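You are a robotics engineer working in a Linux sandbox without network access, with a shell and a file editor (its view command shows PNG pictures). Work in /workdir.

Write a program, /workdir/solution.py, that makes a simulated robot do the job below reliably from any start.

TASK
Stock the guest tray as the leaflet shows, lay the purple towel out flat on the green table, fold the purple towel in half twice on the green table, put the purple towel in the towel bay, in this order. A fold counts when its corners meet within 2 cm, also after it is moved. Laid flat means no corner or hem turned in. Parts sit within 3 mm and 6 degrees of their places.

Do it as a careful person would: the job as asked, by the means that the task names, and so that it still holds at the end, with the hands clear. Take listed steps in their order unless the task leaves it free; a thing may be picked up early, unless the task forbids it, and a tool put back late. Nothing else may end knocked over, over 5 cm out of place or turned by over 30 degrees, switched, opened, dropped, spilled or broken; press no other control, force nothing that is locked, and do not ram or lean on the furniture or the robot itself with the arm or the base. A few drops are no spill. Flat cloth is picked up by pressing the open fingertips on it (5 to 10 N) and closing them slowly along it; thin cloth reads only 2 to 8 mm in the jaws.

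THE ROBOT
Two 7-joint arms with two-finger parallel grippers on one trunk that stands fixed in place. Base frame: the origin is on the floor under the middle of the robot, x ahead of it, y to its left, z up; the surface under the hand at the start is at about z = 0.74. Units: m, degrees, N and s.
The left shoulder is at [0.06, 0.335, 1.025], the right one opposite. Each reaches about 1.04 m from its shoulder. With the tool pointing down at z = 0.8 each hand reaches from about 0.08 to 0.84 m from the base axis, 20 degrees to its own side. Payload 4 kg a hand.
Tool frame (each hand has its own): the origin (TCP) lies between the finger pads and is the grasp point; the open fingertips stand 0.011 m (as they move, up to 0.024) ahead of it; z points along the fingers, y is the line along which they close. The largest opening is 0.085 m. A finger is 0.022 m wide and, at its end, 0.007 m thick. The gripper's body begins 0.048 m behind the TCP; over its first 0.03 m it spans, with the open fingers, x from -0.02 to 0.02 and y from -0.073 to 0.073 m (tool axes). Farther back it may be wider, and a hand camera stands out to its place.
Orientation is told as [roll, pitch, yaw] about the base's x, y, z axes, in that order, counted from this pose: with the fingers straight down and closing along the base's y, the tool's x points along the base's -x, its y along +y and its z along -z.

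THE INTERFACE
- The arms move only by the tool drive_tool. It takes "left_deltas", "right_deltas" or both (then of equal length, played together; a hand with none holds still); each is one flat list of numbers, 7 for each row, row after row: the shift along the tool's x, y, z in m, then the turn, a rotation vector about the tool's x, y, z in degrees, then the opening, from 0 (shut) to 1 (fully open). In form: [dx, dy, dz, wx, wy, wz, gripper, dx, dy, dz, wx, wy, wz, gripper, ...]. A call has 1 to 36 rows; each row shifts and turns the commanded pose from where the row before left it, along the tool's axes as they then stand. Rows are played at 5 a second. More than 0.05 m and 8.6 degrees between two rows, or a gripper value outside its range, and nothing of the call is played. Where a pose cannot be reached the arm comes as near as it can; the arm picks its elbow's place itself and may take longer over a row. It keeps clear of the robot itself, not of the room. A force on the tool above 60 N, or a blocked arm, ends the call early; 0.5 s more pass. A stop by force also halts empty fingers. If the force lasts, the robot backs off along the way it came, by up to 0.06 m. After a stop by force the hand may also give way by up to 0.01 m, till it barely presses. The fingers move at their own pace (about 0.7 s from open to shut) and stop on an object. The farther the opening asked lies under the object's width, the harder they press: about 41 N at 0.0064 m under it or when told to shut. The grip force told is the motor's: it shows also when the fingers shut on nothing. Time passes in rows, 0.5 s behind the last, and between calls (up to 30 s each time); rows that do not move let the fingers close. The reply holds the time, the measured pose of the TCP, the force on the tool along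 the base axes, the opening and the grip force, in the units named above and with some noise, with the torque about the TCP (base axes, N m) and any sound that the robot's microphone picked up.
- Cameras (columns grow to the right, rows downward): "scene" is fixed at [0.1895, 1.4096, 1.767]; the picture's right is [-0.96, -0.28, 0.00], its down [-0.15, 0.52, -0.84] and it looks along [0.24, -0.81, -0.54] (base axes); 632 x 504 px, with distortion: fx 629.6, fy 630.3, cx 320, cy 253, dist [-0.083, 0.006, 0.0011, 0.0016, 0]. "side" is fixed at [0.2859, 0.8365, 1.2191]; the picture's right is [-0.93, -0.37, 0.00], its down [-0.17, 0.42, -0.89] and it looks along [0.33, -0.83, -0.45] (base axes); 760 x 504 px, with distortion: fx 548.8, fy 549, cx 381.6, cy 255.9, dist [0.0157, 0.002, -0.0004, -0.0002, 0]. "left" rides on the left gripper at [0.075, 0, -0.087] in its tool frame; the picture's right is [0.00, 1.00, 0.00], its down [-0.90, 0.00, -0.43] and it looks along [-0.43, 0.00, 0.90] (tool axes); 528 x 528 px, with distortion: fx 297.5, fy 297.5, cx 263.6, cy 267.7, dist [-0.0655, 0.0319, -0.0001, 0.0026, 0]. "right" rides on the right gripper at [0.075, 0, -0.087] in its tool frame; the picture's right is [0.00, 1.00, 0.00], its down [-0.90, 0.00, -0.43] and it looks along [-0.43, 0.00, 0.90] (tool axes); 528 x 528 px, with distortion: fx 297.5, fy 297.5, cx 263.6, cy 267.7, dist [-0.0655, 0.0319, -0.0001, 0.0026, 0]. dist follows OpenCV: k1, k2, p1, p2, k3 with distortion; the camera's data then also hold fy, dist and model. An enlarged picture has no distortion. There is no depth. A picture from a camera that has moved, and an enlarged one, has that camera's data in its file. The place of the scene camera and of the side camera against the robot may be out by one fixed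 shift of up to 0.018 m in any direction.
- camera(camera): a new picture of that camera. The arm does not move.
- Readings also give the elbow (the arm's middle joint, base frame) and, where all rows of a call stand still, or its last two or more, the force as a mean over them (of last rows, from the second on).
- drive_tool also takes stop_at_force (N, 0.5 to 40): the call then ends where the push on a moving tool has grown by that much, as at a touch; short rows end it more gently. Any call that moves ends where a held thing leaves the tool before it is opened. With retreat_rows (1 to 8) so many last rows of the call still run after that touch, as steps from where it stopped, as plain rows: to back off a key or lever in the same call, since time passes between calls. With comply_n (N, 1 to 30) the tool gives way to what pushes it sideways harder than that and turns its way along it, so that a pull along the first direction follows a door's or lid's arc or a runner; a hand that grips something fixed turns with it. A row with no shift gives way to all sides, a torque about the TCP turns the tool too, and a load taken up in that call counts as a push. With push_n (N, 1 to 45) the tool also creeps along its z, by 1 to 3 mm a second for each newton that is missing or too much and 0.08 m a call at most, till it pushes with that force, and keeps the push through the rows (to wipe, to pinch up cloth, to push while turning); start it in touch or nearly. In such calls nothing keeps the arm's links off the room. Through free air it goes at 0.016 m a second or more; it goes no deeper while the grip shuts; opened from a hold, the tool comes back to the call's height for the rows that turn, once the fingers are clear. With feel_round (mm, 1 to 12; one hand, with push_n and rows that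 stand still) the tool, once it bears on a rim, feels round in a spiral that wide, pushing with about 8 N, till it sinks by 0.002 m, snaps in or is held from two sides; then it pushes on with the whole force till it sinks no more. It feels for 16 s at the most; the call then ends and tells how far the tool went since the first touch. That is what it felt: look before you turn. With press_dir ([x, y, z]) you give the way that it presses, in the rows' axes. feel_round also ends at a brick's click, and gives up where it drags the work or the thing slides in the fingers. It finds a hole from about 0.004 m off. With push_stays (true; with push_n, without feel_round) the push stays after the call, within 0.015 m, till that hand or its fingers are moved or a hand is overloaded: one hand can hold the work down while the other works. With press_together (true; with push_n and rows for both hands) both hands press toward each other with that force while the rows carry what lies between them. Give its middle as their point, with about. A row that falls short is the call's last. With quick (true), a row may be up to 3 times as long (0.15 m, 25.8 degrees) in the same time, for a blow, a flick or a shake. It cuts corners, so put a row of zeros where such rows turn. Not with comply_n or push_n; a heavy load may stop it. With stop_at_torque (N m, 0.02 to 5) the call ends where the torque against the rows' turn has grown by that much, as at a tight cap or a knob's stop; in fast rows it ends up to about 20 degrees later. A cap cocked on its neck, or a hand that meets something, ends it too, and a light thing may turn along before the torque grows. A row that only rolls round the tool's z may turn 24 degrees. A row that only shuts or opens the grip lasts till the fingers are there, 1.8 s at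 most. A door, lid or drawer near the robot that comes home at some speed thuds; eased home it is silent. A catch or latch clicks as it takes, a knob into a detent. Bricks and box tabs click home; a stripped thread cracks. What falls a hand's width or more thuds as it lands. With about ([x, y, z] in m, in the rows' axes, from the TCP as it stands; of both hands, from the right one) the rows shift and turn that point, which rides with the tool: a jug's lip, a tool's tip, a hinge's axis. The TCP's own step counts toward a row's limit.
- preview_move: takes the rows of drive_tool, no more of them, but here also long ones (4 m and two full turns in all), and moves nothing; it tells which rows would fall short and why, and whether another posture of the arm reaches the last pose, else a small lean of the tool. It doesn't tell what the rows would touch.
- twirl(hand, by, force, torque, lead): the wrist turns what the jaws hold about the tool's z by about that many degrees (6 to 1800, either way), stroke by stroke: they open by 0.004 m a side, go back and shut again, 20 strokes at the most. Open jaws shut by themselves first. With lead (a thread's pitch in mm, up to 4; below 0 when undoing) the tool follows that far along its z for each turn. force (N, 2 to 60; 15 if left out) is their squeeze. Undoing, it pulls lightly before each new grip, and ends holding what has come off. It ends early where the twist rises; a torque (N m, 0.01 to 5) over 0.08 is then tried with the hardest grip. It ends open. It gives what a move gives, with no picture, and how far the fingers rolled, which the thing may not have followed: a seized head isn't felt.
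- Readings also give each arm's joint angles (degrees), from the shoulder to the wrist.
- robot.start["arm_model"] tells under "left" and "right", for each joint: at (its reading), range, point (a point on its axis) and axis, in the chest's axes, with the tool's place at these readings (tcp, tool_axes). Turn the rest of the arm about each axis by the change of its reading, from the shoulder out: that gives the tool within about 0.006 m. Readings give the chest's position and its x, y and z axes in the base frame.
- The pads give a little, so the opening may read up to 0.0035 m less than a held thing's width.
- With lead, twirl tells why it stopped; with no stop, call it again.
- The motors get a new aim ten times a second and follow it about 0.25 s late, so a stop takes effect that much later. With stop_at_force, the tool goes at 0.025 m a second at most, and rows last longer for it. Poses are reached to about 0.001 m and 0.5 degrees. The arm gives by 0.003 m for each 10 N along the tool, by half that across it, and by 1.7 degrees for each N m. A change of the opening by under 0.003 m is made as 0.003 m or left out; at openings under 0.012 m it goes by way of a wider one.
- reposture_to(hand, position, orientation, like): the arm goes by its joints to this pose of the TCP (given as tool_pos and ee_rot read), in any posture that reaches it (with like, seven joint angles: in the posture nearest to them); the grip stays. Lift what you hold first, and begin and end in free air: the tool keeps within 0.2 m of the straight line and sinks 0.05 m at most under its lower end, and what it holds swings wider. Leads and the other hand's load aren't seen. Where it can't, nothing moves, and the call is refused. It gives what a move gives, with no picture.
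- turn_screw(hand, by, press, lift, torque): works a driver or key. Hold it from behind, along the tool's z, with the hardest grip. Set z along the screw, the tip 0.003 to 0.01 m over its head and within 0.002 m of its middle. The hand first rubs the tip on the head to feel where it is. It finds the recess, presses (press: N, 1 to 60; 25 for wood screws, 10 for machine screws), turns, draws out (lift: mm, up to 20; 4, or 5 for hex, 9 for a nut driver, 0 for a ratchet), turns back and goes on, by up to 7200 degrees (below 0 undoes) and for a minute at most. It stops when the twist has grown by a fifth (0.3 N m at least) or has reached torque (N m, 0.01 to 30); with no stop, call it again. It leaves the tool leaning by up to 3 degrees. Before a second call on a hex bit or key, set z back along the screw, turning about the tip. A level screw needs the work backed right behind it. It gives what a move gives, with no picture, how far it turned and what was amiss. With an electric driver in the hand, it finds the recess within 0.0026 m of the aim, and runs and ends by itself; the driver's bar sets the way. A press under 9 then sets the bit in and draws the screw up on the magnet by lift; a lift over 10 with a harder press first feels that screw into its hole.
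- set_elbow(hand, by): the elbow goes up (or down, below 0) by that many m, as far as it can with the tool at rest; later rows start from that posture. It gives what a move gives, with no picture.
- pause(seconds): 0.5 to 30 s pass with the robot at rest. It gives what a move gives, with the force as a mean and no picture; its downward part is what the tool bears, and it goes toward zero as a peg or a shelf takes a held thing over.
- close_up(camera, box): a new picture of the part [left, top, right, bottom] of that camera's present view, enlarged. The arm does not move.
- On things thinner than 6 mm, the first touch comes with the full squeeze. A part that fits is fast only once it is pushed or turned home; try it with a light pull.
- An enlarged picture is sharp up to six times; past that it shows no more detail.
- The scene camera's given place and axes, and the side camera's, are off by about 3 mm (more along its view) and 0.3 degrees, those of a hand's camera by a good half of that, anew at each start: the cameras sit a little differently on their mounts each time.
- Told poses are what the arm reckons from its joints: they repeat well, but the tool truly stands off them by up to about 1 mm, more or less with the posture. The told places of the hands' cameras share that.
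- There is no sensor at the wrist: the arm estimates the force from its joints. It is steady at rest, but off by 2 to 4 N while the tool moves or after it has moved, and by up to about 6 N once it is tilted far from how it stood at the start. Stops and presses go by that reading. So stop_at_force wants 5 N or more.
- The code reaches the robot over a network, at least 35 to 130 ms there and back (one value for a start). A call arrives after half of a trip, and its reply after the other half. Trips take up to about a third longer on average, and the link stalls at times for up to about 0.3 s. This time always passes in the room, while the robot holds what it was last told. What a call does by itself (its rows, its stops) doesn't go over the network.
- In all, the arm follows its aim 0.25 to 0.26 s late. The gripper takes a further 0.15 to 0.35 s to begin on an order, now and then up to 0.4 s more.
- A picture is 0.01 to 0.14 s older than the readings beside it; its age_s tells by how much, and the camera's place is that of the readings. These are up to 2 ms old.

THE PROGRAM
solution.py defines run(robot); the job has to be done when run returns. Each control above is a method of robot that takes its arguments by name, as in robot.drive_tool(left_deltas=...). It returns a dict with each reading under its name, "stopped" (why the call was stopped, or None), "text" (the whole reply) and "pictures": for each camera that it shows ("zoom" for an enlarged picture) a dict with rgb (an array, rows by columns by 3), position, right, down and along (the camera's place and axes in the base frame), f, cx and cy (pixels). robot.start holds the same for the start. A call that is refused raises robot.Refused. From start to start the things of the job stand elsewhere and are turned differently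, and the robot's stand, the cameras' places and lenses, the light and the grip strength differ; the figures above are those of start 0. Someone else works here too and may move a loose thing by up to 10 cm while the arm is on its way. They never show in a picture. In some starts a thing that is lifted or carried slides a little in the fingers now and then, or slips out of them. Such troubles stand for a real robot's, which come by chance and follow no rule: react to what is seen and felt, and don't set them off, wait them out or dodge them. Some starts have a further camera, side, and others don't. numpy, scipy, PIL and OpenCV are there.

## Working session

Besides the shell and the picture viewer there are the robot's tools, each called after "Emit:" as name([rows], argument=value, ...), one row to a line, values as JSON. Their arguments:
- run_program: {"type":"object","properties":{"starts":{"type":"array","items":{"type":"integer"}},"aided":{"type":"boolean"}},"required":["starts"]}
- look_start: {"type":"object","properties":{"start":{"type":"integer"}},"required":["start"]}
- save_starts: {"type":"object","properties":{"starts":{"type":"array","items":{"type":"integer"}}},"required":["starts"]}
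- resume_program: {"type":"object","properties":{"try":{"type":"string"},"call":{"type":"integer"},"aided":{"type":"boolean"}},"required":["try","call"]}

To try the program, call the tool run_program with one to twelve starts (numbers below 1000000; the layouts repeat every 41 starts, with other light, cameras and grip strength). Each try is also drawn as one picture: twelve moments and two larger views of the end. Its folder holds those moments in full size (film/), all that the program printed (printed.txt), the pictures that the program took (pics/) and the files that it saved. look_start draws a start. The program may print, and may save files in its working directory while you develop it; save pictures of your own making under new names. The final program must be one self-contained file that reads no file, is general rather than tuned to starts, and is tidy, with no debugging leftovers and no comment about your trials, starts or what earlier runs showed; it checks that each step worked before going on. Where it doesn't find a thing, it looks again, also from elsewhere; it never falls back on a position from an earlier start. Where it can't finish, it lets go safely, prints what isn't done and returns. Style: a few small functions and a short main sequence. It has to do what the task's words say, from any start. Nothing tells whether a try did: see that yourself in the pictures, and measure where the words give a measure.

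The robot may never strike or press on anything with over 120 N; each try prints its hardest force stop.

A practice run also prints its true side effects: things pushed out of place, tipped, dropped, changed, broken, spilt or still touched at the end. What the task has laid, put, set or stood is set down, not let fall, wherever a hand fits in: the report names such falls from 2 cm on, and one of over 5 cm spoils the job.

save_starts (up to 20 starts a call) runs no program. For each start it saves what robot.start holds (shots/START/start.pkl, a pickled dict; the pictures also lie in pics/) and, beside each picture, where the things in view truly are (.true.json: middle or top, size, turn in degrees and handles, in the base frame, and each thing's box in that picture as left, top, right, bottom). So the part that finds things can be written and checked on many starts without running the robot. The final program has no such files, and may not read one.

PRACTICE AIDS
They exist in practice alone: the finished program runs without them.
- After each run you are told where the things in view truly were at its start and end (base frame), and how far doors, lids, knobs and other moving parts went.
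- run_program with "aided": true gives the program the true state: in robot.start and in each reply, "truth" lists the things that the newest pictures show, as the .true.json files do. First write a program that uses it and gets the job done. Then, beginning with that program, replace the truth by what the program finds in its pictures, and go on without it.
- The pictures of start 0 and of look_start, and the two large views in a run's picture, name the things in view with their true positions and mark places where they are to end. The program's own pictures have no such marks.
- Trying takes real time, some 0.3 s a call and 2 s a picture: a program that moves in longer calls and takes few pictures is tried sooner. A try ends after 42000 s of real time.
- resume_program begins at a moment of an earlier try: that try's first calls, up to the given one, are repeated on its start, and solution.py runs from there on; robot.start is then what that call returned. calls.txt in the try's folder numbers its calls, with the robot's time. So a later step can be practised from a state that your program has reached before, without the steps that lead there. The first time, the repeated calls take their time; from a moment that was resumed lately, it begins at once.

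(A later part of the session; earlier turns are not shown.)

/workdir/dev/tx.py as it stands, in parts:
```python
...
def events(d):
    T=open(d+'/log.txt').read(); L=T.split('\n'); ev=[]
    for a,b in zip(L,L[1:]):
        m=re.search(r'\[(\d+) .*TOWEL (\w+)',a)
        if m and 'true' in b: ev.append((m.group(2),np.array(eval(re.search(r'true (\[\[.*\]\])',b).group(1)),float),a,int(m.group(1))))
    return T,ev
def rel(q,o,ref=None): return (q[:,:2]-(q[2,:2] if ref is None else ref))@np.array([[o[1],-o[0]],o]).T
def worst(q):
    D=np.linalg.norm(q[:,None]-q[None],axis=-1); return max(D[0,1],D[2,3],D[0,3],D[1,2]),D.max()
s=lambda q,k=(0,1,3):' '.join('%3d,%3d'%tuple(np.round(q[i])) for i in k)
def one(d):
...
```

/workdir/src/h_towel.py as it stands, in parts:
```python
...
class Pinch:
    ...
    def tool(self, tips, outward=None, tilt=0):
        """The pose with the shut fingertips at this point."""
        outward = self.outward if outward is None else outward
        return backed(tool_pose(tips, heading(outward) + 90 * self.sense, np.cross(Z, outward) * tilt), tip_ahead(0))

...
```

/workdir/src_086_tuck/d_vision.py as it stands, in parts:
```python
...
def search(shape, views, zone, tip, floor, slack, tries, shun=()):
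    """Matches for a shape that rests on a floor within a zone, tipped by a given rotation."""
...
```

```bash
cd /workdir && cut -c1-250 runs/087_start812/log.txt | grep -A1 -E "TOWEL|AIM|stow opt" | tail -32; python3 dev/tx.py 076 077 080 081 083 084 087 | grep bay | awk '{print}' | cut -c1-150 | sort -t, -k3 -n | sed 's/AB,DC//; s/aim//; s/ABD//'
```

```text
[305 654 1151]    true [[432, -296, 748], [429, -289, 759], [428, -282, 743], [426, -278, 748]] 0.27 0.776
[305 654 1151] stow options [0.0111, 0.0062, 0.0017, 0.0082, 0.0148, 0.0022, 0.0079, 0.0147] [[0, 9], [0, 9], [0, 9], [0, -19], [0, -19]]
[308 660 1158] shown 484 1.0
[310 666 1185] TOWEL pinched [('right', 0.0108, 'G35.0', [-0.1, -0.9, 5.1], array([ 0.4794, -0.2344,  0.7739]), np.float64(0.062), [-13.3, 43.6, -17.5, 108.4, -14.5, 33.2, 19.6])]
[310 666 1185]    true [[437, -259, 756], [430, -255, 797], [436, -247, 757], [431, -255, 764]] 0.22 0.798
[311 669 1200] TOWEL let go 
[311 669 1200]    true [[433, -301, 747], [429, -295, 760], [433, -287, 743], [427, -285, 749]] 0.26 0.776
[314 672 1206] TOWEL look [[572, -134], [407, -140], [431, -294], [586, -274]] [165 156 156 140] 0.0243
[314 672 1206]    true [[433, -301, 747], [429, -295, 760], [433, -287, 743], [427, -285, 749]] 0.26 0.776
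[314 672 1206] stow options [-0.9891, -0.9917, -0.9993, -0.9939, 0.0148, 0.0046, 0.0071, 0.0146] [[0, 9], [0, 9], [0, 9], [0, -19], [0, -19]]
[317 679 1212] shown 492 0.96
[319 684 1241] TOWEL pinched [('right', 0.0105, 'G32.1', [-0.2, -2.9, 5.5], array([ 0.5021, -0.2348,  0.7736]), np.float64(0.0613), [-12.1, 44.8, -16.0, 104.4, -15.3, 35.4, 20.4])]
[319 684 1241]    true [[451, -282, 760], [439, -277, 787], [448, -274, 761], [440, -274, 766]] 0.22 0.802
[320 688 1255] TOWEL let go 
[320 688 1255]    true [[437, -306, 749], [430, -298, 759], [436, -291, 743], [431, -291, 749]] 0.27 0.774
[323 691 1261] TOWEL look [[572, -136], [408, -142], [443, -306], [590, -276]] [164 167 150 140] 0.0245
[323 691 1261]    true [[437, -306, 749], [430, -298, 759], [436, -291, 743], [431, -291, 749]] 0.27 0.774
[323 691 1261] stow options [-0.9886, -0.992, -0.9983, -0.9935, 0.0153, 0.0045, 0.008, 0.0147] [[0, 9], [0, 9], [0, 9], [0, -19], [0, -19]]
[326 698 1267] shown 527 0.97
[328 703 1293] TOWEL pinched [('right', 0.0144, 'G34.9', [-0.1, -3.6, 5.2], array([ 0.5066, -0.2291,  0.7719]), np.float64(0.0699), [-10.9, 45.6, -15.6, 102.5, -14.9, 37.0, 21.9])]
[328 703 1293]    true [[456, -282, 754], [445, -279, 776], [450, -280, 752], [446, -276, 759]] 0.21 0.796
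[329 706 1315] TOWEL lifted 
[329 706 1315]    true [[428, -182, 891], [420, -177, 916], [420, -178, 882], [420, -175, 894]] 0.11 0.929
[330 713 1355] TOWEL over 
[330 713 1355]    true [[513, -670, 899], [506, -670, 920], [503, -672, 879], [503, -672, 895]] 0.11 0.942
[331 717 1384] TOWEL in (0.0135, 31.1, [0.7, 1.8, 0.0])
[331 717 1384]    true [[608, -728, 799], [575, -720, 831], [606, -734, 760], [599, -731, 792]] 0.2 0.832
[332 720 1397] TOWEL let go 
[332 720 1397]    true [[628, -752, 748], [617, -753, 760], [602, -742, 748], [613, -748, 751]] 0.28 0.78
--
[334 723 1401] TOWEL stowed [[705, -621], [577, -539], [479, -672], [615, -752]] [152 165 158 159] 0.0244
[334 723 1401]    true [[628, -752, 748], [617, -753, 760], [602, -742, 748], [613, -748, 751]] 0.28 0.78
083_592 d2 T4 l1   -28, -3  -3, -6 |    1,  4 |  -21, 15  -3, -2  -1, -7 zB 22 [29 29] | bay  -8, 10   5,-17   3,-10 zB 18 [30 30] 
076_557 d2 T0 l1   -14,  2   2, -3 |    3,  7 |    4,  8   6, -2   6, -3 zB 26 [11 11] | bay   7,  2   6, -7   3,  5 zB 25 [ 9 12] 
087_840 d2 T2 l1    -2,  7   2, -3 |   -4,  9 |   -1, 15   0,  0   3, -2 zB 24 [17 17] | bay  -3, 15  -2, -8   0,  0 zB 23 [22 22] 
080_627 d2 T0 r1    -2,  8   4,-10 |    2,  1 |    9,  0   5, -8   6,-10 zB 23 [11 11] | bay   6, -2   7,-14   4, -3 zB 22 [15 15] 
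084_658 d2 T3 l1    -3,  8   5, -5 |    0,  7 |    4, 12   1, -1   7, -4 zB 21 [16 16] | bay   2,  9   3,-13   5, -2 zB 20 [22 22] 
084_704 d1 T1 r1    -1,  8   0, -1 |   -3,  9 |    2, 12  -5,  9   3, -1 zB 22 [13 13] | bay   3,  6  -1,  2   2,  6 zB 20 [ 6  6] 
084_735 d2 T0 l1     0,  8   3, -3 |   -2,  7 |    2, 11   0, -1   5, -3 zB 24 [14 14] | bay   1,  9   3,-13   4, -1 zB 22 [21 21] 
084_731 d2 T0 l1    -1,  9   0, -7 |   -3,  6 |   -1,  7  -6,  2   2, -7 zB 23 [14 14] | bay  -5,  5 -12,  5  -1, -4 zB 23 [13 15] 
077_574 d1 T0 l1     2, 10  -1,  3 |   -3, 15 |    7,  5  -1,  0   2,  3 zB 20 [ 9  9] | bay   8,  3   3, -2   2, 11 zB 20 [11 13] 
077_609 d2 T0 r1     3, 10   3, -1 |   -5,  7 |    6, 14  -4,  9   4,  0 zB 23 [14 15] | bay   6, 22   3, 11   5, 11 zB 20 [11 23] 
080_616 d2 T0 l1    -3, 10  -2, -5 |   -2,  4 |    4,  7   5, -1   2, -6 zB 21 [13 13] | bay   2,  8   4,  1   0,  2 zB 21 [ 7  7] 
081_662 d2 T0 l1     0, 10   2, -5 |   -4,  3 |    1,  7   0, -5   4, -4 zB 21 [12 12] | bay   0,  4  -1, -6   2,  6 zB 22 [10 12] 
083_616 d2 T0 l1    -1, 10  -3, -6 |   -4,  7 |    1,  7  -4,  0   1, -6 zB 26 [13 13] | bay  -1,  8  -5, -3  -3,  2 zB 27 [11 11] 
083_617 d1 T1 l1    -2, 10  -4,  0 |   -5, 13 |  -11, 11  -6,  4  -1,  1 zB 21 [14 15] | bay  -8,  9  -8,  4  -4,  9 zB 21 [ 9 11] 
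084_717 d2 T2 l1     1, 10   1, -4 |   -7,  9 |    1,  2  -3, -6   3, -3 zB 21 [ 8  8] | bay   2,  5  -3, -2   0,  9 zB 20 [ 9 11] 
080_617 d2 T0 l1    -2, 11   2, -6 |   -2,  5 |    7,  4  -3, -2   6, -6 zB 25 [11 11] | bay   3,  2  -3, -5   3, -1 zB 25 [ 9  9] 
080_642 d2 T0 r1     1, 11   3, -5 |   -1,  3 |    7,  7   0,  2   5, -5 zB 23 [12 12] | bay   9,  0   5, -3   3,  4 zB 23 [ 7  9] 
081_657 d1 T0 l1     0, 11  -3,  2 |   -4, 11 |    9, -2   2, -3   3,  3 zB 22 [ 7  9] | bay   5, -4   4, -8   0, 10 zB 21 [15 19] 
081_661 d1 T0 l1    -1, 11   0, -1 |   -2, 11 |    5,  2   1, -3   2, -1 zB 21 [ 6  6] | bay   6, -1   5, -6   1,  7 zB 20 [ 9 13] 
081_674 d2 T0 l1    -2, 11   0, -7 |   -4,  4 |    3, -1  -3, -5   3, -6 zB 25 [ 7  7] | bay   2, -1  -2, -5   1,  5 zB 24 [ 6 10] 
081_681 d2 T0 r1     1, 11   0, -5 |   -5, 10 |    1, 12  -7,  8   3, -6 zB 23 [18 18] | bay  -1, 10 -10,  5   1, -3 zB 22 [13 13] 
083_573 d1 T0 r1     0, 11  -9, -4 |   -7,  7 |   -2, 10  -9, 10  -4, -4 zB 21 [14 14] | bay  -5,  9  -8,  8  -8,  7 zB 21 [11 11] 
077_580 d2 T0 l1     2, 12   0, -1 |   -3, 10 |    5, 12  -3,  9   5, -1 zB 23 [13 13] | bay   0,  8  -5,  1   1,  8 zB 20 [ 8  8] 
077_584 d2 T0 r1     0, 12   0, -4 |   -3,  7 |    3,  9  -3,  5   3, -4 zB 24 [13 13] | bay  -1,  6  -8,  1   0,  7 zB 24 [ 8  9] 
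080_650 d2 T0 l1    -1, 12  -3, -4 |   -3,  2 |    6, -3   1, -9   0, -3 zB 24 [ 9  9] | bay  10,-13   7,-19   0,  2 zB 23 [20 22] 
081_678 d2 T0 l1     3, 12  -1, -5 |   -7,  4 |    2,  4  -4, -1   1, -5 zB 23 [ 9  9] | bay   2,  9  -2,  1  -2,  7 zB 24 [ 9  9] 
081_690 d2 T0 l1     2, 12  -3, -5 |  -10,  3 |    0,  2 -11,  2   1, -5 zB 22 [11 13] | bay  -4,  4 -12,  5  -7,  8 zB 20 [13 13] 
083_580 d3 T0 l1     5, 12   1, -2 |   -8,  8 |    1, 12  -7,  5   4, -1 zB 24 [13 13] | bay  -2, 16 -11,  8   1,  7 zB 23 [13 16] 
084_708 d2 T0 l1     1, 12   3, -5 |   -3,  8 |    2,  9   0,  0   5, -5 zB 21 [14 14] | bay   2,  9   0, -5   3,  1 zB 21 [13 13] 
084_723 d2 T0 r1     2, 12   3, -6 |   -4,  4 |    2, 10  -3,  4   6, -6 zB 25 [16 16] | bay   2,  7  -7,  4   2,  5 zB 24 [ 9  9] 
087_812 d2 T0 r1    -3, 12   0, -4 |   -4,  8 |   -3, 14   0,  7   2, -4 zB 19 [18 18] | bay   1, 28   6, 18   2, 12 zB 15 [18 27] 
076_565 d2 T0 r1    -1, 13  -1, -2 |   -4,  9 |    5,  6   0,  3   2, -1 zB 23 [ 7  7] | bay   2,  6   2, -2  -1,  6 zB 24 [ 7  8] 
077_606 d2 T0 r1     8, 13   2, -4 |   -5,  5 |    5,  9  -1,  1   3, -4 zB 23 [13 13] | bay   2,  9  -4,  3   0,  8 zB 23 [ 8  9] 
083_557 d2 T0 l1     0, 13   0, -5 |   -2,  8 |    3, 11   4,  2   4, -5 zB 20 [16 16] | bay   5,  3   4, -6   4, -3 zB 20 [ 9  9] 
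083_584 d2 T0 r1    -2, 13   0,-10 |   -3,  3 |    4, -1  -2,  0   3,-10 zB 23 [10 11] | bay  -1,  3  -1, -3   1,  0 zB 21 [ 6  6] 
084_700 d2 T0 l1     0, 13   0, -6 |   -4,  4 |    1, -2  -5, -6   3, -7 zB 24 [ 7  8] | bay   2,  1  -1, -4   1,  3 zB 22 [ 5  8] 
084_725 d1 T0 l1     0, 13   0, -1 |   -6, 11 |    2,  6  -2,  5   3,  0 zB 22 [ 6  7] | bay   2,  5  -1,  3   0,  5 zB 21 [ 5  5] 
087_818 d1 T0 r1    -7, 13  -7, -4 |    0, 12 |   -4, 14  -3, 10  -4, -3 zB 20 [17 17] | bay  -5,  9  -5,  8  -8, -2 zB 20 [11 11] 
087_850 d2 T1 l1    -2, 13  -1, -7 |   -4,  3 |    2,  4  -5,  2   2, -8 zB 24 [12 12] | bay   0,  4  -2, -2   1,  0 zB 23 [ 6  6] 
076_539 d2 T0 l1     5, 14   1, -4 |   -7,  5 |    2,  6  -2, -2   3, -4 zB 24 [10 10] | bay  -1,  6  -5, -1   2,  4 zB 24 [ 8  8] 
077_592 d2 T0 l1    14, 14  -1, -1 |   -7,  8 |    9,  7  -4,  5   1, -2 zB 23 [13 13] | bay  10,  6  -1,  2  -2, 10 zB 21 [12 12] 
077_594 d2 T0 l1     7, 14   2, -2 |   -4,  6 |    7, -7  -1, -5   4, -1 zB 24 [ 8  9] | bay   8, -5  -2, -9   3, 10 zB 23 [16 19] 
080_638 d2 T0 l1     5, 14   1, -5 |   -6,  2 |    5, -4  -2, -2   4, -5 zB 22 [ 7  7] | bay   4,  0  -4,  0   2,  5 zB 20 [ 8  8] 
081_685 d3 T0 r1     3, 14  -6,  2 |   -7, 13 |    1,  9  -4, 13  -5,  3 zB 23 [13 13] | bay   0,  8  -4,  7 -10, 12 zB 20 [15 15] 
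087_821 d1 T0 l1    -2, 14  -7, -1 |   -7, 12 |   -1,  4  -6,  1  -4,  0 zB 21 [ 6  6] | bay  -2,  4 -10,  2  -8,  6 zB 20 [10 10] 
087_844 d2 T1 l1     2, 14   1, -8 |   -5,  6 |    0,  3  -6,  0   3, -9 zB 24 [12 12] | bay   2,  2  -2, -3   4, -3 zB 24 [ 6  6] 
087_853 d2 T0 r1     0, 14   5, -6 |   -2,  7 |    5, 12  -1,  7   7, -5 zB 22 [17 17] | bay   2, 12   1,  1   6, -3 zB 23 [16 16] 
076_533 d1 T0 l1    -5, 15  -5,  0 |   -2, 14 |    5,  4   3,  5  -2,  1 zB 20 [ 7  7] | bay   1,  6   2,  3  -4,  9 zB 20 [ 9  9] 
076_536 d2 T0 l1     3, 15   1,  0 |   -5, 12 |    8,  9  -3,  9   4,  0 zB 25 [11 12] | bay   8,  4   0,  1   2,  4 zB 20 [ 9  9] 
080_619 d1 T0 l1     5, 15   2, -5 |   -6,  7 |    6, -6  -1, -6   6, -5 zB 21 [ 7  8] | bay   6, -8   2,-12   4,  2 zB 21 [12 14] 
080_620 d1 T0 l1    -1, 15   3, -2 |    0,  7 |    8, -4   5, -2   5, -1 zB 21 [ 5  8] | bay   7, -1   7, -5   3,  4 zB 21 [ 8 10] 
080_629 d2 T0 l1    -3, 15  -8, -7 |   -2,  4 |    3, -1   3, -4  -5, -7 zB 22 [10 10] | bay   6, -8   5,-13  -6, -5 zB 20 [13 13] 
080_634 d2 T0 l1     5, 15   2, -5 |   -4,  2 |    7, -1   2, -3   4, -4 zB 21 [ 5  7] | bay   3,  7   2,  0   1,  7 zB 22 [ 7  7] 
081_668 d2 T0 r1    -1, 15  -1, -5 |   -4,  5 |    2,  1  -4,  8   1, -5 zB 25 [ 9 13] | bay   3, -4   2,  4   1,  1 zB 20 [ 8  8] 
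081_671 d2 T0 r1     0, 15   3,-11 |   -1,  6 |    3,  2   2,  3   4,-10 zB 20 [12 13] | bay  -2,  4   4, -3   2, -5 zB 19 [ 9  9] 
084_710 d1 T0 l1    -2, 15   0, -2 |   -2,  8 |   -3,  4  -2,  1   2, -2 zB 21 [ 7  7] | bay  -5,  7   6,  2  -3,  9 zB 19 [12 12] 
084_720 d3 T1 l1     4, 15  -2, -2 |   -7, 10 |    2, 10  -3,  4   1, -2 zB 24 [12 12] | bay   4, 11  -5,  3   0,  7 zB 25 [12 12] 
087_824 d1 T0 l1     2, 15   0, -4 |   -7, 10 |    0,  2  -4,  0   4, -4 zB 22 [ 7  8] | bay   0, -4  -3, -5   2, -4 zB 20 [ 6  6] 
087_831 d2 T0 l1   -10, 15  -6,-11 |   -3,  7 |   -5,  4  -3,  2  -2,-11 zB 23 [15 15] | bay  -9,  0  -3, -4  -5, -5 zB 21 [ 7  9] 
077_577 d2 T0 l1     0, 16  -3, -3 |   -6,  9 |    4,  9  -5,  7  -1, -4 zB 20 [13 13] | bay   5,  2   1, -2  -4,  5 zB 19 [ 8  8] 
077_604 d2 T0 r1     1, 16  -3, -2 |   -2,  5 |    6,  3   1,  1   3, -1 zB 24 [ 5  6] | bay   2,  7  -2,  4  -1,  8 zB 24 [ 8  8] 
080_623 d1 T0 l1     2, 16  -2, -2 |   -6,  7 |    5, -3  -2, -1   1, -1 zB 21 [ 7  7] | bay   6, -6   0, -7  -4,  8 zB 20 [16 16] 
081_665 d2 T0 r1    -3, 16  -1, -8 |   -2,  1 |   -1,  2  -2,  1   1, -7 zB 24 [ 9  9] | bay  -7, 11   3,  0  -3,  6 zB 20 [14 14] 
076_551 d2 T0 l1     1, 17   1, -3 |   -4,  9 |    4,  6  -3,  3   4, -3 zB 24 [ 9  9] | bay  -1,  6  -7,  2  -1,  8 zB 24 [ 8  8] 
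077_598 d2 T0 l1     4, 17  -4, -3 |   -6,  9 |    2, 12   1,  8  -1, -2 zB 19 [14 14] | bay   5,  7   8,  1  -2,  5 zB 18 [ 8 10] 
077_614 d1 T0 r1     1, 17  -7, -3 |   -2,  4 |    5, -5   0,  0  -4, -1 zB 21 [ 9  9] | bay   2,  4  -1,  2  -8,  8 zB 21 [11 11] 
087_815 d1 T1 r1    -5, 17  -3, -9 |   -4,  8 |    0,  2  -3,  6   0, -8 zB 21 [10 14] | bay  -5, -4  -5, -2  -5, -7 zB 20 [ 8  8] 
087_827 d1 T4 r1     0, 17   4, -5 |   -1, 10 |    7,  3   2,  4   7, -4 zB 21 [ 8  9] | bay   6,  4   5,  0   6,  3 zB 21 [ 6  7] 
076_553 d2 T0 l1   -13, 18  -7, -2 |    1,  8 |    1,  7   9, -4  -6, -1 zB 15 [13 15] | bay   1,  1  14, -6  -8,  8 zB 10 [14 25] 
076_563 d2 T0 l1     3, 18  -8,  0 |   -9, 10 |    0,  1  -7, 10  -6,  0 zB 21 [12 12] | bay  -7,  9 -11, 11 -15, 14 zB 18 [20 20] 
076_568 d2 T0 r1    17, 18  -2, -4 |  -13,  3 |   10,-12  -8, -8   1, -4 zB 25 [18 18] | bay  12, -9  -4,-11   0,  9 zB 24 [21 21] 
077_597 d5 T0 l1     9, 18 -14,  9 |  -14, 20 |    4,  4 -11, 13 -10, 10 zB 24 [16 16] | bay   2, 13 -18, 26 -14, 22 zB 15 [31 31] 
080_636 d1 T0 l1    -1, 18   0, -3 |   -2,  8 |    4, -5   0, -3   4, -4 zB 21 [ 5  6] | bay   6, -9   6,-14   2,  5 zB 21 [15 20] 
087_835 d2 T0 r1     3, 18  -5, -4 |   -8, 10 |    1,  5  -5,  7  -1, -3 zB 23 [ 8 10] | bay  -4,  4  -3, -4  -7,  5 zB 33 [ 8  8] 
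076_543 d1 T0 r1     5, 19  -6,  0 |  -10, 10 |   -1, -1  -9,  9  -3,  1 zB 22 [12 12] | bay   0, -5  -6,  8  -7, 10 zB 18 [16 16] 
076_556 d2 T0 l1    -9, 20  -9, -4 |   -2,  9 |   -2,  5   6, -3  -5, -3 zB 21 [11 11] | bay   1,  1   4, -6  -5,  1 zB 21 [ 7 12] 
076_573 d1 T0 r1    -8, 21 -14, -2 |   -2,  8 |   -1, -2  -4,  7 -13,  0 zB 21 [13 13] | bay   0, -2  -1,  6 -15,  9 zB 19 [18 18] 
```

```bash
cd /workdir/dev && cat st3.py; cat > st4.py <<'E'
from tx import *
rows=[]
for run in sys.argv[1:]:
  for d in sorted(glob.glob(f'/workdir/runs/{run}_start*')):
    try: T,ev=events(d); r=one(d)
    except Exception: continue
    if 'bay' not in r: continue
    i=[k for k,e in enumerate(ev) if e[0]=='lifted'][-1]
    t=[k for k,e in enumerate(ev) if e[0]=='turned'][-1]
    n=sum(e[0]=='pinched' for e in ev[t:i])
    m=re.findall(r'AIM (\[\[.*\]\]) (\w)\w* (\S+)',T); p=np.array(eval(m[-1][0]),float)[:,:2]; o=(p[1]-p[0])/np.linalg.norm(p[1]-p[0])
    pin=ev[i-1]; c0=ev[i-2][1]
    w=re.findall(r"', ([0-9.]+), 'G([0-9.]+)'",pin[2])[0]; tool=np.array(eval(re.search(r'array\((\[.*?\])\)',pin[2]).group(1)))*1000
    before=rel(c0,o,tool[:2]); at=rel(pin[1],o,tool[:2])
    win=re.findall(r'in \(([0-9.]+)',[e for e in ev if e[0]=='in'][-1][2])[0]
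    f=rel(c0,o); b=r['bay']
    rows.append((round((b[1,1]-b[0,1])-(f[1,1]-f[0,1])), '%s n%d w %4.1f G%s in %4.1f | before ABCD %s | at %s z %s | dA %3d dB %3d dD %3d | %2d %2d'%(r['name'].ljust(7),n,float(w[0])*1000,w[1],float(win)*1000,s(before,(0,1,2,3)),s(at,(0,1,2,3)),' '.join('%2d'%z for z in pin[1][:,2]-740),*(b[k,1]-f[k,1] for k in (0,1,3)),*worst(b))))
for r in sorted(rows): print('%3d'%r[0],r[1])
E
python3 st4.py 080 081 083 084 087
```

```text
from tx import *
print('name     n w win | fold ABD | at in: open A B C D (rel. final C), z A B C D | bay ABD | len: spine to C')
rows=[]
for run in sys.argv[1:]:
  for d in sorted(glob.glob(f'/workdir/runs/{run}_start*')):
    r=one(d)
    if 'bay' not in r or 'fold' not in r: continue
    T,ev=events(d); t=[i for i,e in enumerate(ev) if e[0]=='turned'][-1]; ev=ev[t+1:]
    pins=[i for i,e in enumerate(ev) if e[0]=='pinched']; i=pins[-1]
    o=np.array(list(map(float,re.findall(r'outward \[(.*)\]',T)[-1].split())))[:2]; bay=np.array(list(map(float,re.findall(r'bay \[(.*?)\] yaw',T)[-1].split())))[:2]
    w=float(re.findall(r"'right', ([0-9.]+)",ev[i][2])[0])*1000; I=[e for e in ev if e[0]=='in'][-1]; E=[e for e in ev if e[0]=='stowed'][-1][1]
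    win=float(re.search(r'in \(([0-9.]+)',I[2]).group(1))*1000; k=[0,1,3]; ch=r['bay']-r['fold']
    J=lambda v:' '.join('%3d'%round(x) for x in v)
    rows.append((ch[k,1].mean(),' '.join([r['name'].ljust(8),str(len(pins)),'%4.1f %4.1f |'%(w,win),J(r['fold'][k,1]),'|',J((I[1][:,:2]-bay)@o),'z',J(I[1][:,2]-745),'|',J((E[:,:2]-bay)@o),'z',J(E[:,2]-745),'[%d %d]'%worst(r['bay'])])))
for _,l in sorted(rows): print(l)
-12 083_592 n2 w 12.2 G38.3 in 10.4 | before ABCD  63, 61  81, 45  81, 51  82, 44 | at  52, 29  71, 21  65, 37  72, 26 z 13 49  3 21 | dA   0 dB -11 dD  -2 | 30 30
-10 081_665 n1 w 13.7 G39.6 in 12.4 | before ABCD  55, 52  54, 51  56, 50  57, 43 | at  49, 13  48, 15  52,  8  52,  8 z 33 48 15 32 | dA   9 dB  -1 dD  12 | 14 14
-10 087_835 n1 w 12.7 G45.5 in 11.6 | before ABCD  55, 51  49, 53  54, 46  53, 43 | at  50, 10  44, 15  47,  9  49,  6 z 30 36 12 26 | dA  -1 dB -10 dD   7 |  8  8
 -9 084_658 n1 w 14.4 G32.9 in 12.5 | before ABCD  55, 52  52, 39  51, 40  58, 36 | at  44, 19  45, -2  41, 11  49, 14 z 18 58  6 18 | dA  -2 dB -11 dD   2 | 22 22
 -9 084_735 n1 w 13.0 G41.4 in 11.5 | before ABCD  53, 54  51, 42  51, 43  57, 40 | at  48, 18  44,-11  45, 12  52, 15 z 25 67  8 21 | dA  -2 dB -11 dD   2 | 21 21
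 -8 081_671 n1 w 13.6 G36.3 in 12.3 | before ABCD  54, 50  53, 51  51, 48  55, 38 | at  46, 13  45, 17  45, 13  51,  9 z 31 45  9 30 | dA   2 dB  -5 dD   5 |  9  9
 -8 083_584 n1 w 13.2 G43.1 in 12.0 | before ABCD  55, 52  49, 53  51, 53  54, 43 | at  54, 10  48, 14  42, 17  50, 13 z 31 41 10 24 | dA   4 dB  -3 dD  10 |  6  6
 -7 080_636 n1 w 11.9 G36.9 in 11.2 | before ABCD  57, 43  53, 45  53, 48  57, 44 | at  53, 12  46, -1  41, 14  45, 18 z 51 68 14 25 | dA  -4 dB -11 dD   9 | 15 20
 -7 087_840 n1 w 13.3 G33.1 in 11.6 | before ABCD  52, 54  53, 39  53, 39  56, 37 | at  46, 24  47, -5  46, 15  52, 16 z 18 63  7 24 | dA   0 dB  -7 dD   1 | 22 22
 -6 080_620 n1 w 12.7 G38.1 in 11.5 | before ABCD  60, 47  57, 49  52, 51  57, 50 | at  47, 17  48, -7  37, 13  43, 17 z 34 67 12 27 | dA   2 dB  -3 dD   5 |  8 10
 -6 087_853 n1 w 13.5 G33.0 in 11.9 | before ABCD  54, 54  49, 49  50, 42  56, 37 | at  46, 24  46,  8  44, 19  52, 15 z 23 62  8 27 | dA   0 dB  -5 dD   2 | 16 16
 -5 080_634 n1 w 13.1 G35.3 in 11.5 | before ABCD  58, 51  53, 49  51, 52  55, 48 | at  51, 12  47,  0  42, 10  48, 11 z 33 64 10 26 | dA   7 dB   2 dD  10 |  7  7
 -5 081_685 n1 w 13.3 G33.4 in 12.5 | before ABCD  56, 53  51, 57  55, 44  50, 47 | at  52, 18  46, 19  42, 25  43, 18 z 35 41 16 28 | dA  -1 dB  -6 dD   8 | 15 15
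 -5 084_708 n1 w 12.7 G43.0 in 11.2 | before ABCD  54, 57  52, 48  52, 48  57, 43 | at  44, 24  48, -4  47, 14  52, 17 z 23 66  8 25 | dA   0 dB  -4 dD   5 | 13 13
 -5 087_827 n1 w 13.1 G38.3 in 11.5 | before ABCD  57, 50  52, 51  49, 47  56, 43 | at  49, 11  45,  3  41,  6  50,  7 z 32 68 16 28 | dA   1 dB  -3 dD   7 |  6  7
 -4 080_619 n1 w 11.5 G40.0 in 10.9 | before ABCD  58, 42  51, 42  52, 48  58, 43 | at  54,  8  43, -5  43, 10  48, 14 z 56 68 16 24 | dA  -1 dB  -6 dD   7 | 12 14
 -4 080_623 n1 w 14.0 G30.7 in 10.9 | before ABCD  58, 44  52, 47  54, 48  55, 46 | at  45,  8  40,-13  42, 17  43, 20 z 54 69 12 18 | dA  -2 dB  -5 dD   8 | 16 16
 -4 080_627 n1 w 12.7 G39.1 in 11.6 | before ABCD  58, 50  54, 42  49, 50  55, 40 | at  51,  8  48,  0  35, 19  47, 16 z 37 65  8 27 | dA  -1 dB  -5 dD   6 | 15 15
 -4 087_850 n1 w 14.0 G30.9 in 12.3 | before ABCD  55, 55  48, 53  53, 51  55, 43 | at  48, 17  46,  8  48, 13  52, 11 z 29 64 10 27 | dA   0 dB  -4 dD   8 |  6  6
 -3 080_638 n1 w 12.3 G41.3 in 11.2 | before ABCD  56, 50  49, 52  51, 54  55, 49 | at  51, 10  45, -4  42, 11  49, 10 z 37 67 15 30 | dA   4 dB   1 dD   9 |  8  8
 -3 081_657 n1 w 14.0 G38.2 in 12.7 | before ABCD  58, 47  51, 46  49, 49  52, 52 | at  47, 10  36,-15  41,  9  44, 16 z 52 71 14 19 | dA  -2 dB  -5 dD   7 | 15 19
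 -3 081_678 n1 w 12.8 G47.4 in 11.6 | before ABCD  56, 56  50, 51  54, 52  55, 47 | at  48, 14  42,  1  44, 11  48, 10 z 27 66  9 24 | dA   5 dB   1 dD  11 |  9  9
 -3 083_616 n1 w 12.9 G39.5 in 11.5 | before ABCD  55, 54  50, 47  54, 47  55, 41 | at  49, 17  47, -7  41, 20  50, 15 z 29 67  4 22 | dA   0 dB  -2 dD   7 | 11 11
 -3 087_815 n1 w 13.1 G45.6 in 12.1 | before ABCD  57, 50  55, 55  57, 48  58, 40 | at  51, 11  48, 14  31, 25  51, 10 z 33 38  3 26 | dA  -5 dB  -8 dD   1 |  8  8
 -2 080_629 n1 w 12.3 G38.9 in 11.2 | before ABCD  58, 50  58, 47  55, 51  50, 43 | at  52, 11  46, -7  34, 21  43, 10 z 33 65  3 22 | dA  -6 dB  -8 dD   1 | 13 13
 -2 081_681 n1 w 13.2 G34.6 in 11.6 | before ABCD  55, 53  47, 49  54, 41  57, 35 | at  48, 19  41,  6  50, 12  53, 11 z 20 65  7 24 | dA  -1 dB  -3 dD   2 | 13 13
 -2 084_710 n1 w 13.2 G39.1 in 11.5 | before ABCD  52, 55  52, 52  54, 51  56, 49 | at  43, 15  50, -5  47, 15  48, 13 z 32 62 13 26 | dA   3 dB   0 dD  10 | 12 12
 -2 087_831 n1 w 14.0 G33.6 in 12.3 | before ABCD  52, 53  54, 51  58, 49  56, 38 | at  47, 14  52,  9  50, 18  51, 10 z 30 61 10 27 | dA  -3 dB  -5 dD   6 |  7  9
 -2 087_844 n1 w 14.0 G33.4 in 12.3 | before ABCD  55, 55  49, 52  55, 52  58, 43 | at  47, 17  44,  0  48, 14  53,  8 z 32 68 14 30 | dA   0 dB  -3 dD   6 |  6  6
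 -1 080_617 n1 w 13.2 G31.4 in 12.0 | before ABCD  58, 54  48, 48  51, 50  57, 44 | at  51, 16  45, -4  45, 15  50, 15 z 34 67 14 28 | dA  -1 dB  -3 dD   5 |  9  9
 -1 083_573 n1 w 12.4 G46.0 in 11.2 | before ABCD  57, 53  50, 52  59, 42  55, 39 | at  49, 18  43, 14  44, 24  49, 11 z 27 59 12 28 | dA  -1 dB  -1 dD  10 | 11 11
 -1 083_580 n1 w 12.8 G40.4 in 11.5 | before ABCD  53, 57  45, 50  52, 45  56, 44 | at  47, 14  36,-12  48,  9  52, 11 z 30 69 12 28 | dA   4 dB   2 dD   7 | 13 16
 -1 084_700 n1 w 12.6 G43.2 in 11.1 | before ABCD  54, 53  48, 49  53, 55  56, 48 | at  46, 17  47,  0  44, 14  48, 14 z 32 60  9 25 | dA   2 dB   1 dD  10 |  5  8
 -1 084_720 n1 w 12.8 G42.6 in 11.3 | before ABCD  56, 51  50, 45  54, 41  55, 39 | at  49, 17  45, -6  45, 17  46, 19 z 29 67  8 22 | dA   0 dB   0 dD   9 | 12 12
 -1 084_725 n1 w 13.3 G33.5 in 11.9 | before ABCD  56, 54  52, 53  54, 48  57, 48 | at  49, 11  43, -6  46,  8  49,  7 z 31 70 13 27 | dA  -1 dB  -1 dD   5 |  5  5
 -1 087_812 n3 w 14.4 G34.9 in 13.5 | before ABCD  77, 70  83, 61  76, 55  81, 54 | at  56, 48  66, 44  61, 45  65, 41 z 14 36 12 19 | dA  12 dB  11 dD  12 | 18 27
  0 080_650 n1 w 12.9 G43.8 in 11.2 | before ABCD  59, 47  54, 41  53, 50  53, 47 | at  47,  6  39,-17  42, 16  42, 20 z 53 68 12 23 | dA -10 dB -10 dD   5 | 20 22
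  0 081_661 n1 w 12.9 G38.0 in 11.5 | before ABCD  59, 51  55, 46  54, 49  56, 48 | at  49, 12  48, -1  42, 14  46, 11 z 34 64 14 27 | dA  -2 dB  -2 dD   7 |  9 13
  0 083_557 n1 w 12.1 G45.5 in 10.8 | before ABCD  55, 53  56, 44  52, 42  56, 37 | at  43, 20  51,  5  40, 14  48, 15 z 20 62  9 24 | dA  -7 dB  -7 dD   2 |  9  9
  0 084_704 n1 w 13.6 G29.7 in 12.9 | before ABCD  54, 56  47, 53  52, 44  55, 43 | at  51, 12  43, 15  51,  4  52,  6 z 30 41 17 31 | dA  -6 dB  -6 dD   6 |  6  6
  0 084_717 n1 w 12.4 G39.4 in 11.3 | before ABCD  54, 54  50, 46  53, 52  56, 49 | at  51, 12  43,-10  46, 13  52, 10 z 32 66 12 27 | dA   3 dB   3 dD  11 |  9 11
  1 080_616 n1 w 13.6 G35.1 in 12.4 | before ABCD  56, 56  57, 48  52, 49  54, 43 | at  50, 18  53,  9  47, 11  49, 11 z 29 63 13 29 | dA   0 dB   1 dD   8 |  7  7
  1 081_668 n1 w 13.3 G37.0 in 12.1 | before ABCD  57, 48  51, 55  55, 47  56, 42 | at  54, 11  47, 16  47, 12  49, 15 z 35 39 13 28 | dA  -4 dB  -3 dD   5 |  8  8
  1 081_674 n1 w 12.5 G39.1 in 11.2 | before ABCD  57, 52  51, 48  54, 53  57, 47 | at  49, 10  46, -6  43, 12  49,  9 z 32 62  7 25 | dA   0 dB   0 dD  11 |  6 10
  1 087_821 n1 w 12.7 G42.3 in 11.6 | before ABCD  54, 53  49, 50  55, 49  51, 49 | at  47, 14  42, -2  47, 17  44, 11 z 30 68 14 24 | dA   0 dB   0 dD   6 | 10 10
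  1 087_824 n1 w 12.5 G36.8 in 12.2 | before ABCD  52, 50  48, 49  52, 48  56, 44 | at  41, 13  38,-12  36, 21  47, 18 z 46 67  3 19 | dA  -6 dB  -5 dD   0 |  6  6
  2 080_642 n1 w 12.7 G46.2 in 11.5 | before ABCD  56, 57  49, 52  49, 50  54, 45 | at  46, 19  44,  5  41, 11  48, 14 z 29 67 14 28 | dA  -7 dB  -5 dD   8 |  7  9
  2 081_662 n1 w 12.9 G40.2 in 11.5 | before ABCD  54, 55  53, 43  53, 48  57, 44 | at  49, 13  47, -6  46,  9  53, 12 z 31 65 10 25 | dA  -2 dB   0 dD   9 | 10 12
  2 081_690 n1 w 12.9 G38.7 in 12.2 | before ABCD  55, 55  44, 55  55, 53  56, 48 | at  48, 13  37, 15  49, 11  50, 10 z 33 51 13 28 | dA   1 dB   3 dD  13 | 13 13
  3 084_723 n1 w 12.8 G42.6 in 11.2 | before ABCD  54, 56  49, 50  52, 46  58, 40 | at  47, 16  42, -6  48,  5  52,  9 z 23 72 12 30 | dA  -3 dB   0 dD  10 |  9  9
  3 087_818 n1 w 13.3 G33.7 in 12.0 | before ABCD  51, 52  52, 48  54, 38  50, 35 | at  46, 15  48, 17  50, 16  46,  9 z 25 54 16 26 | dA  -4 dB  -1 dD   1 | 11 11
  4 083_617 n1 w 13.2 G30.1 in 12.0 | before ABCD  45, 57  49, 49  56, 45  54, 46 | at  39, 20  45, -1  43, 19  44, 19 z 31 66 13 21 | dA  -2 dB   0 dD   7 |  9 11
  6 084_731 n1 w 13.0 G38.7 in 11.5 | before ABCD  53, 52  48, 47  54, 45  56, 38 | at  49, 15  42,  4  42, 18  49, 16 z 31 65  5 22 | dA  -2 dB   3 dD   2 | 13 15
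```

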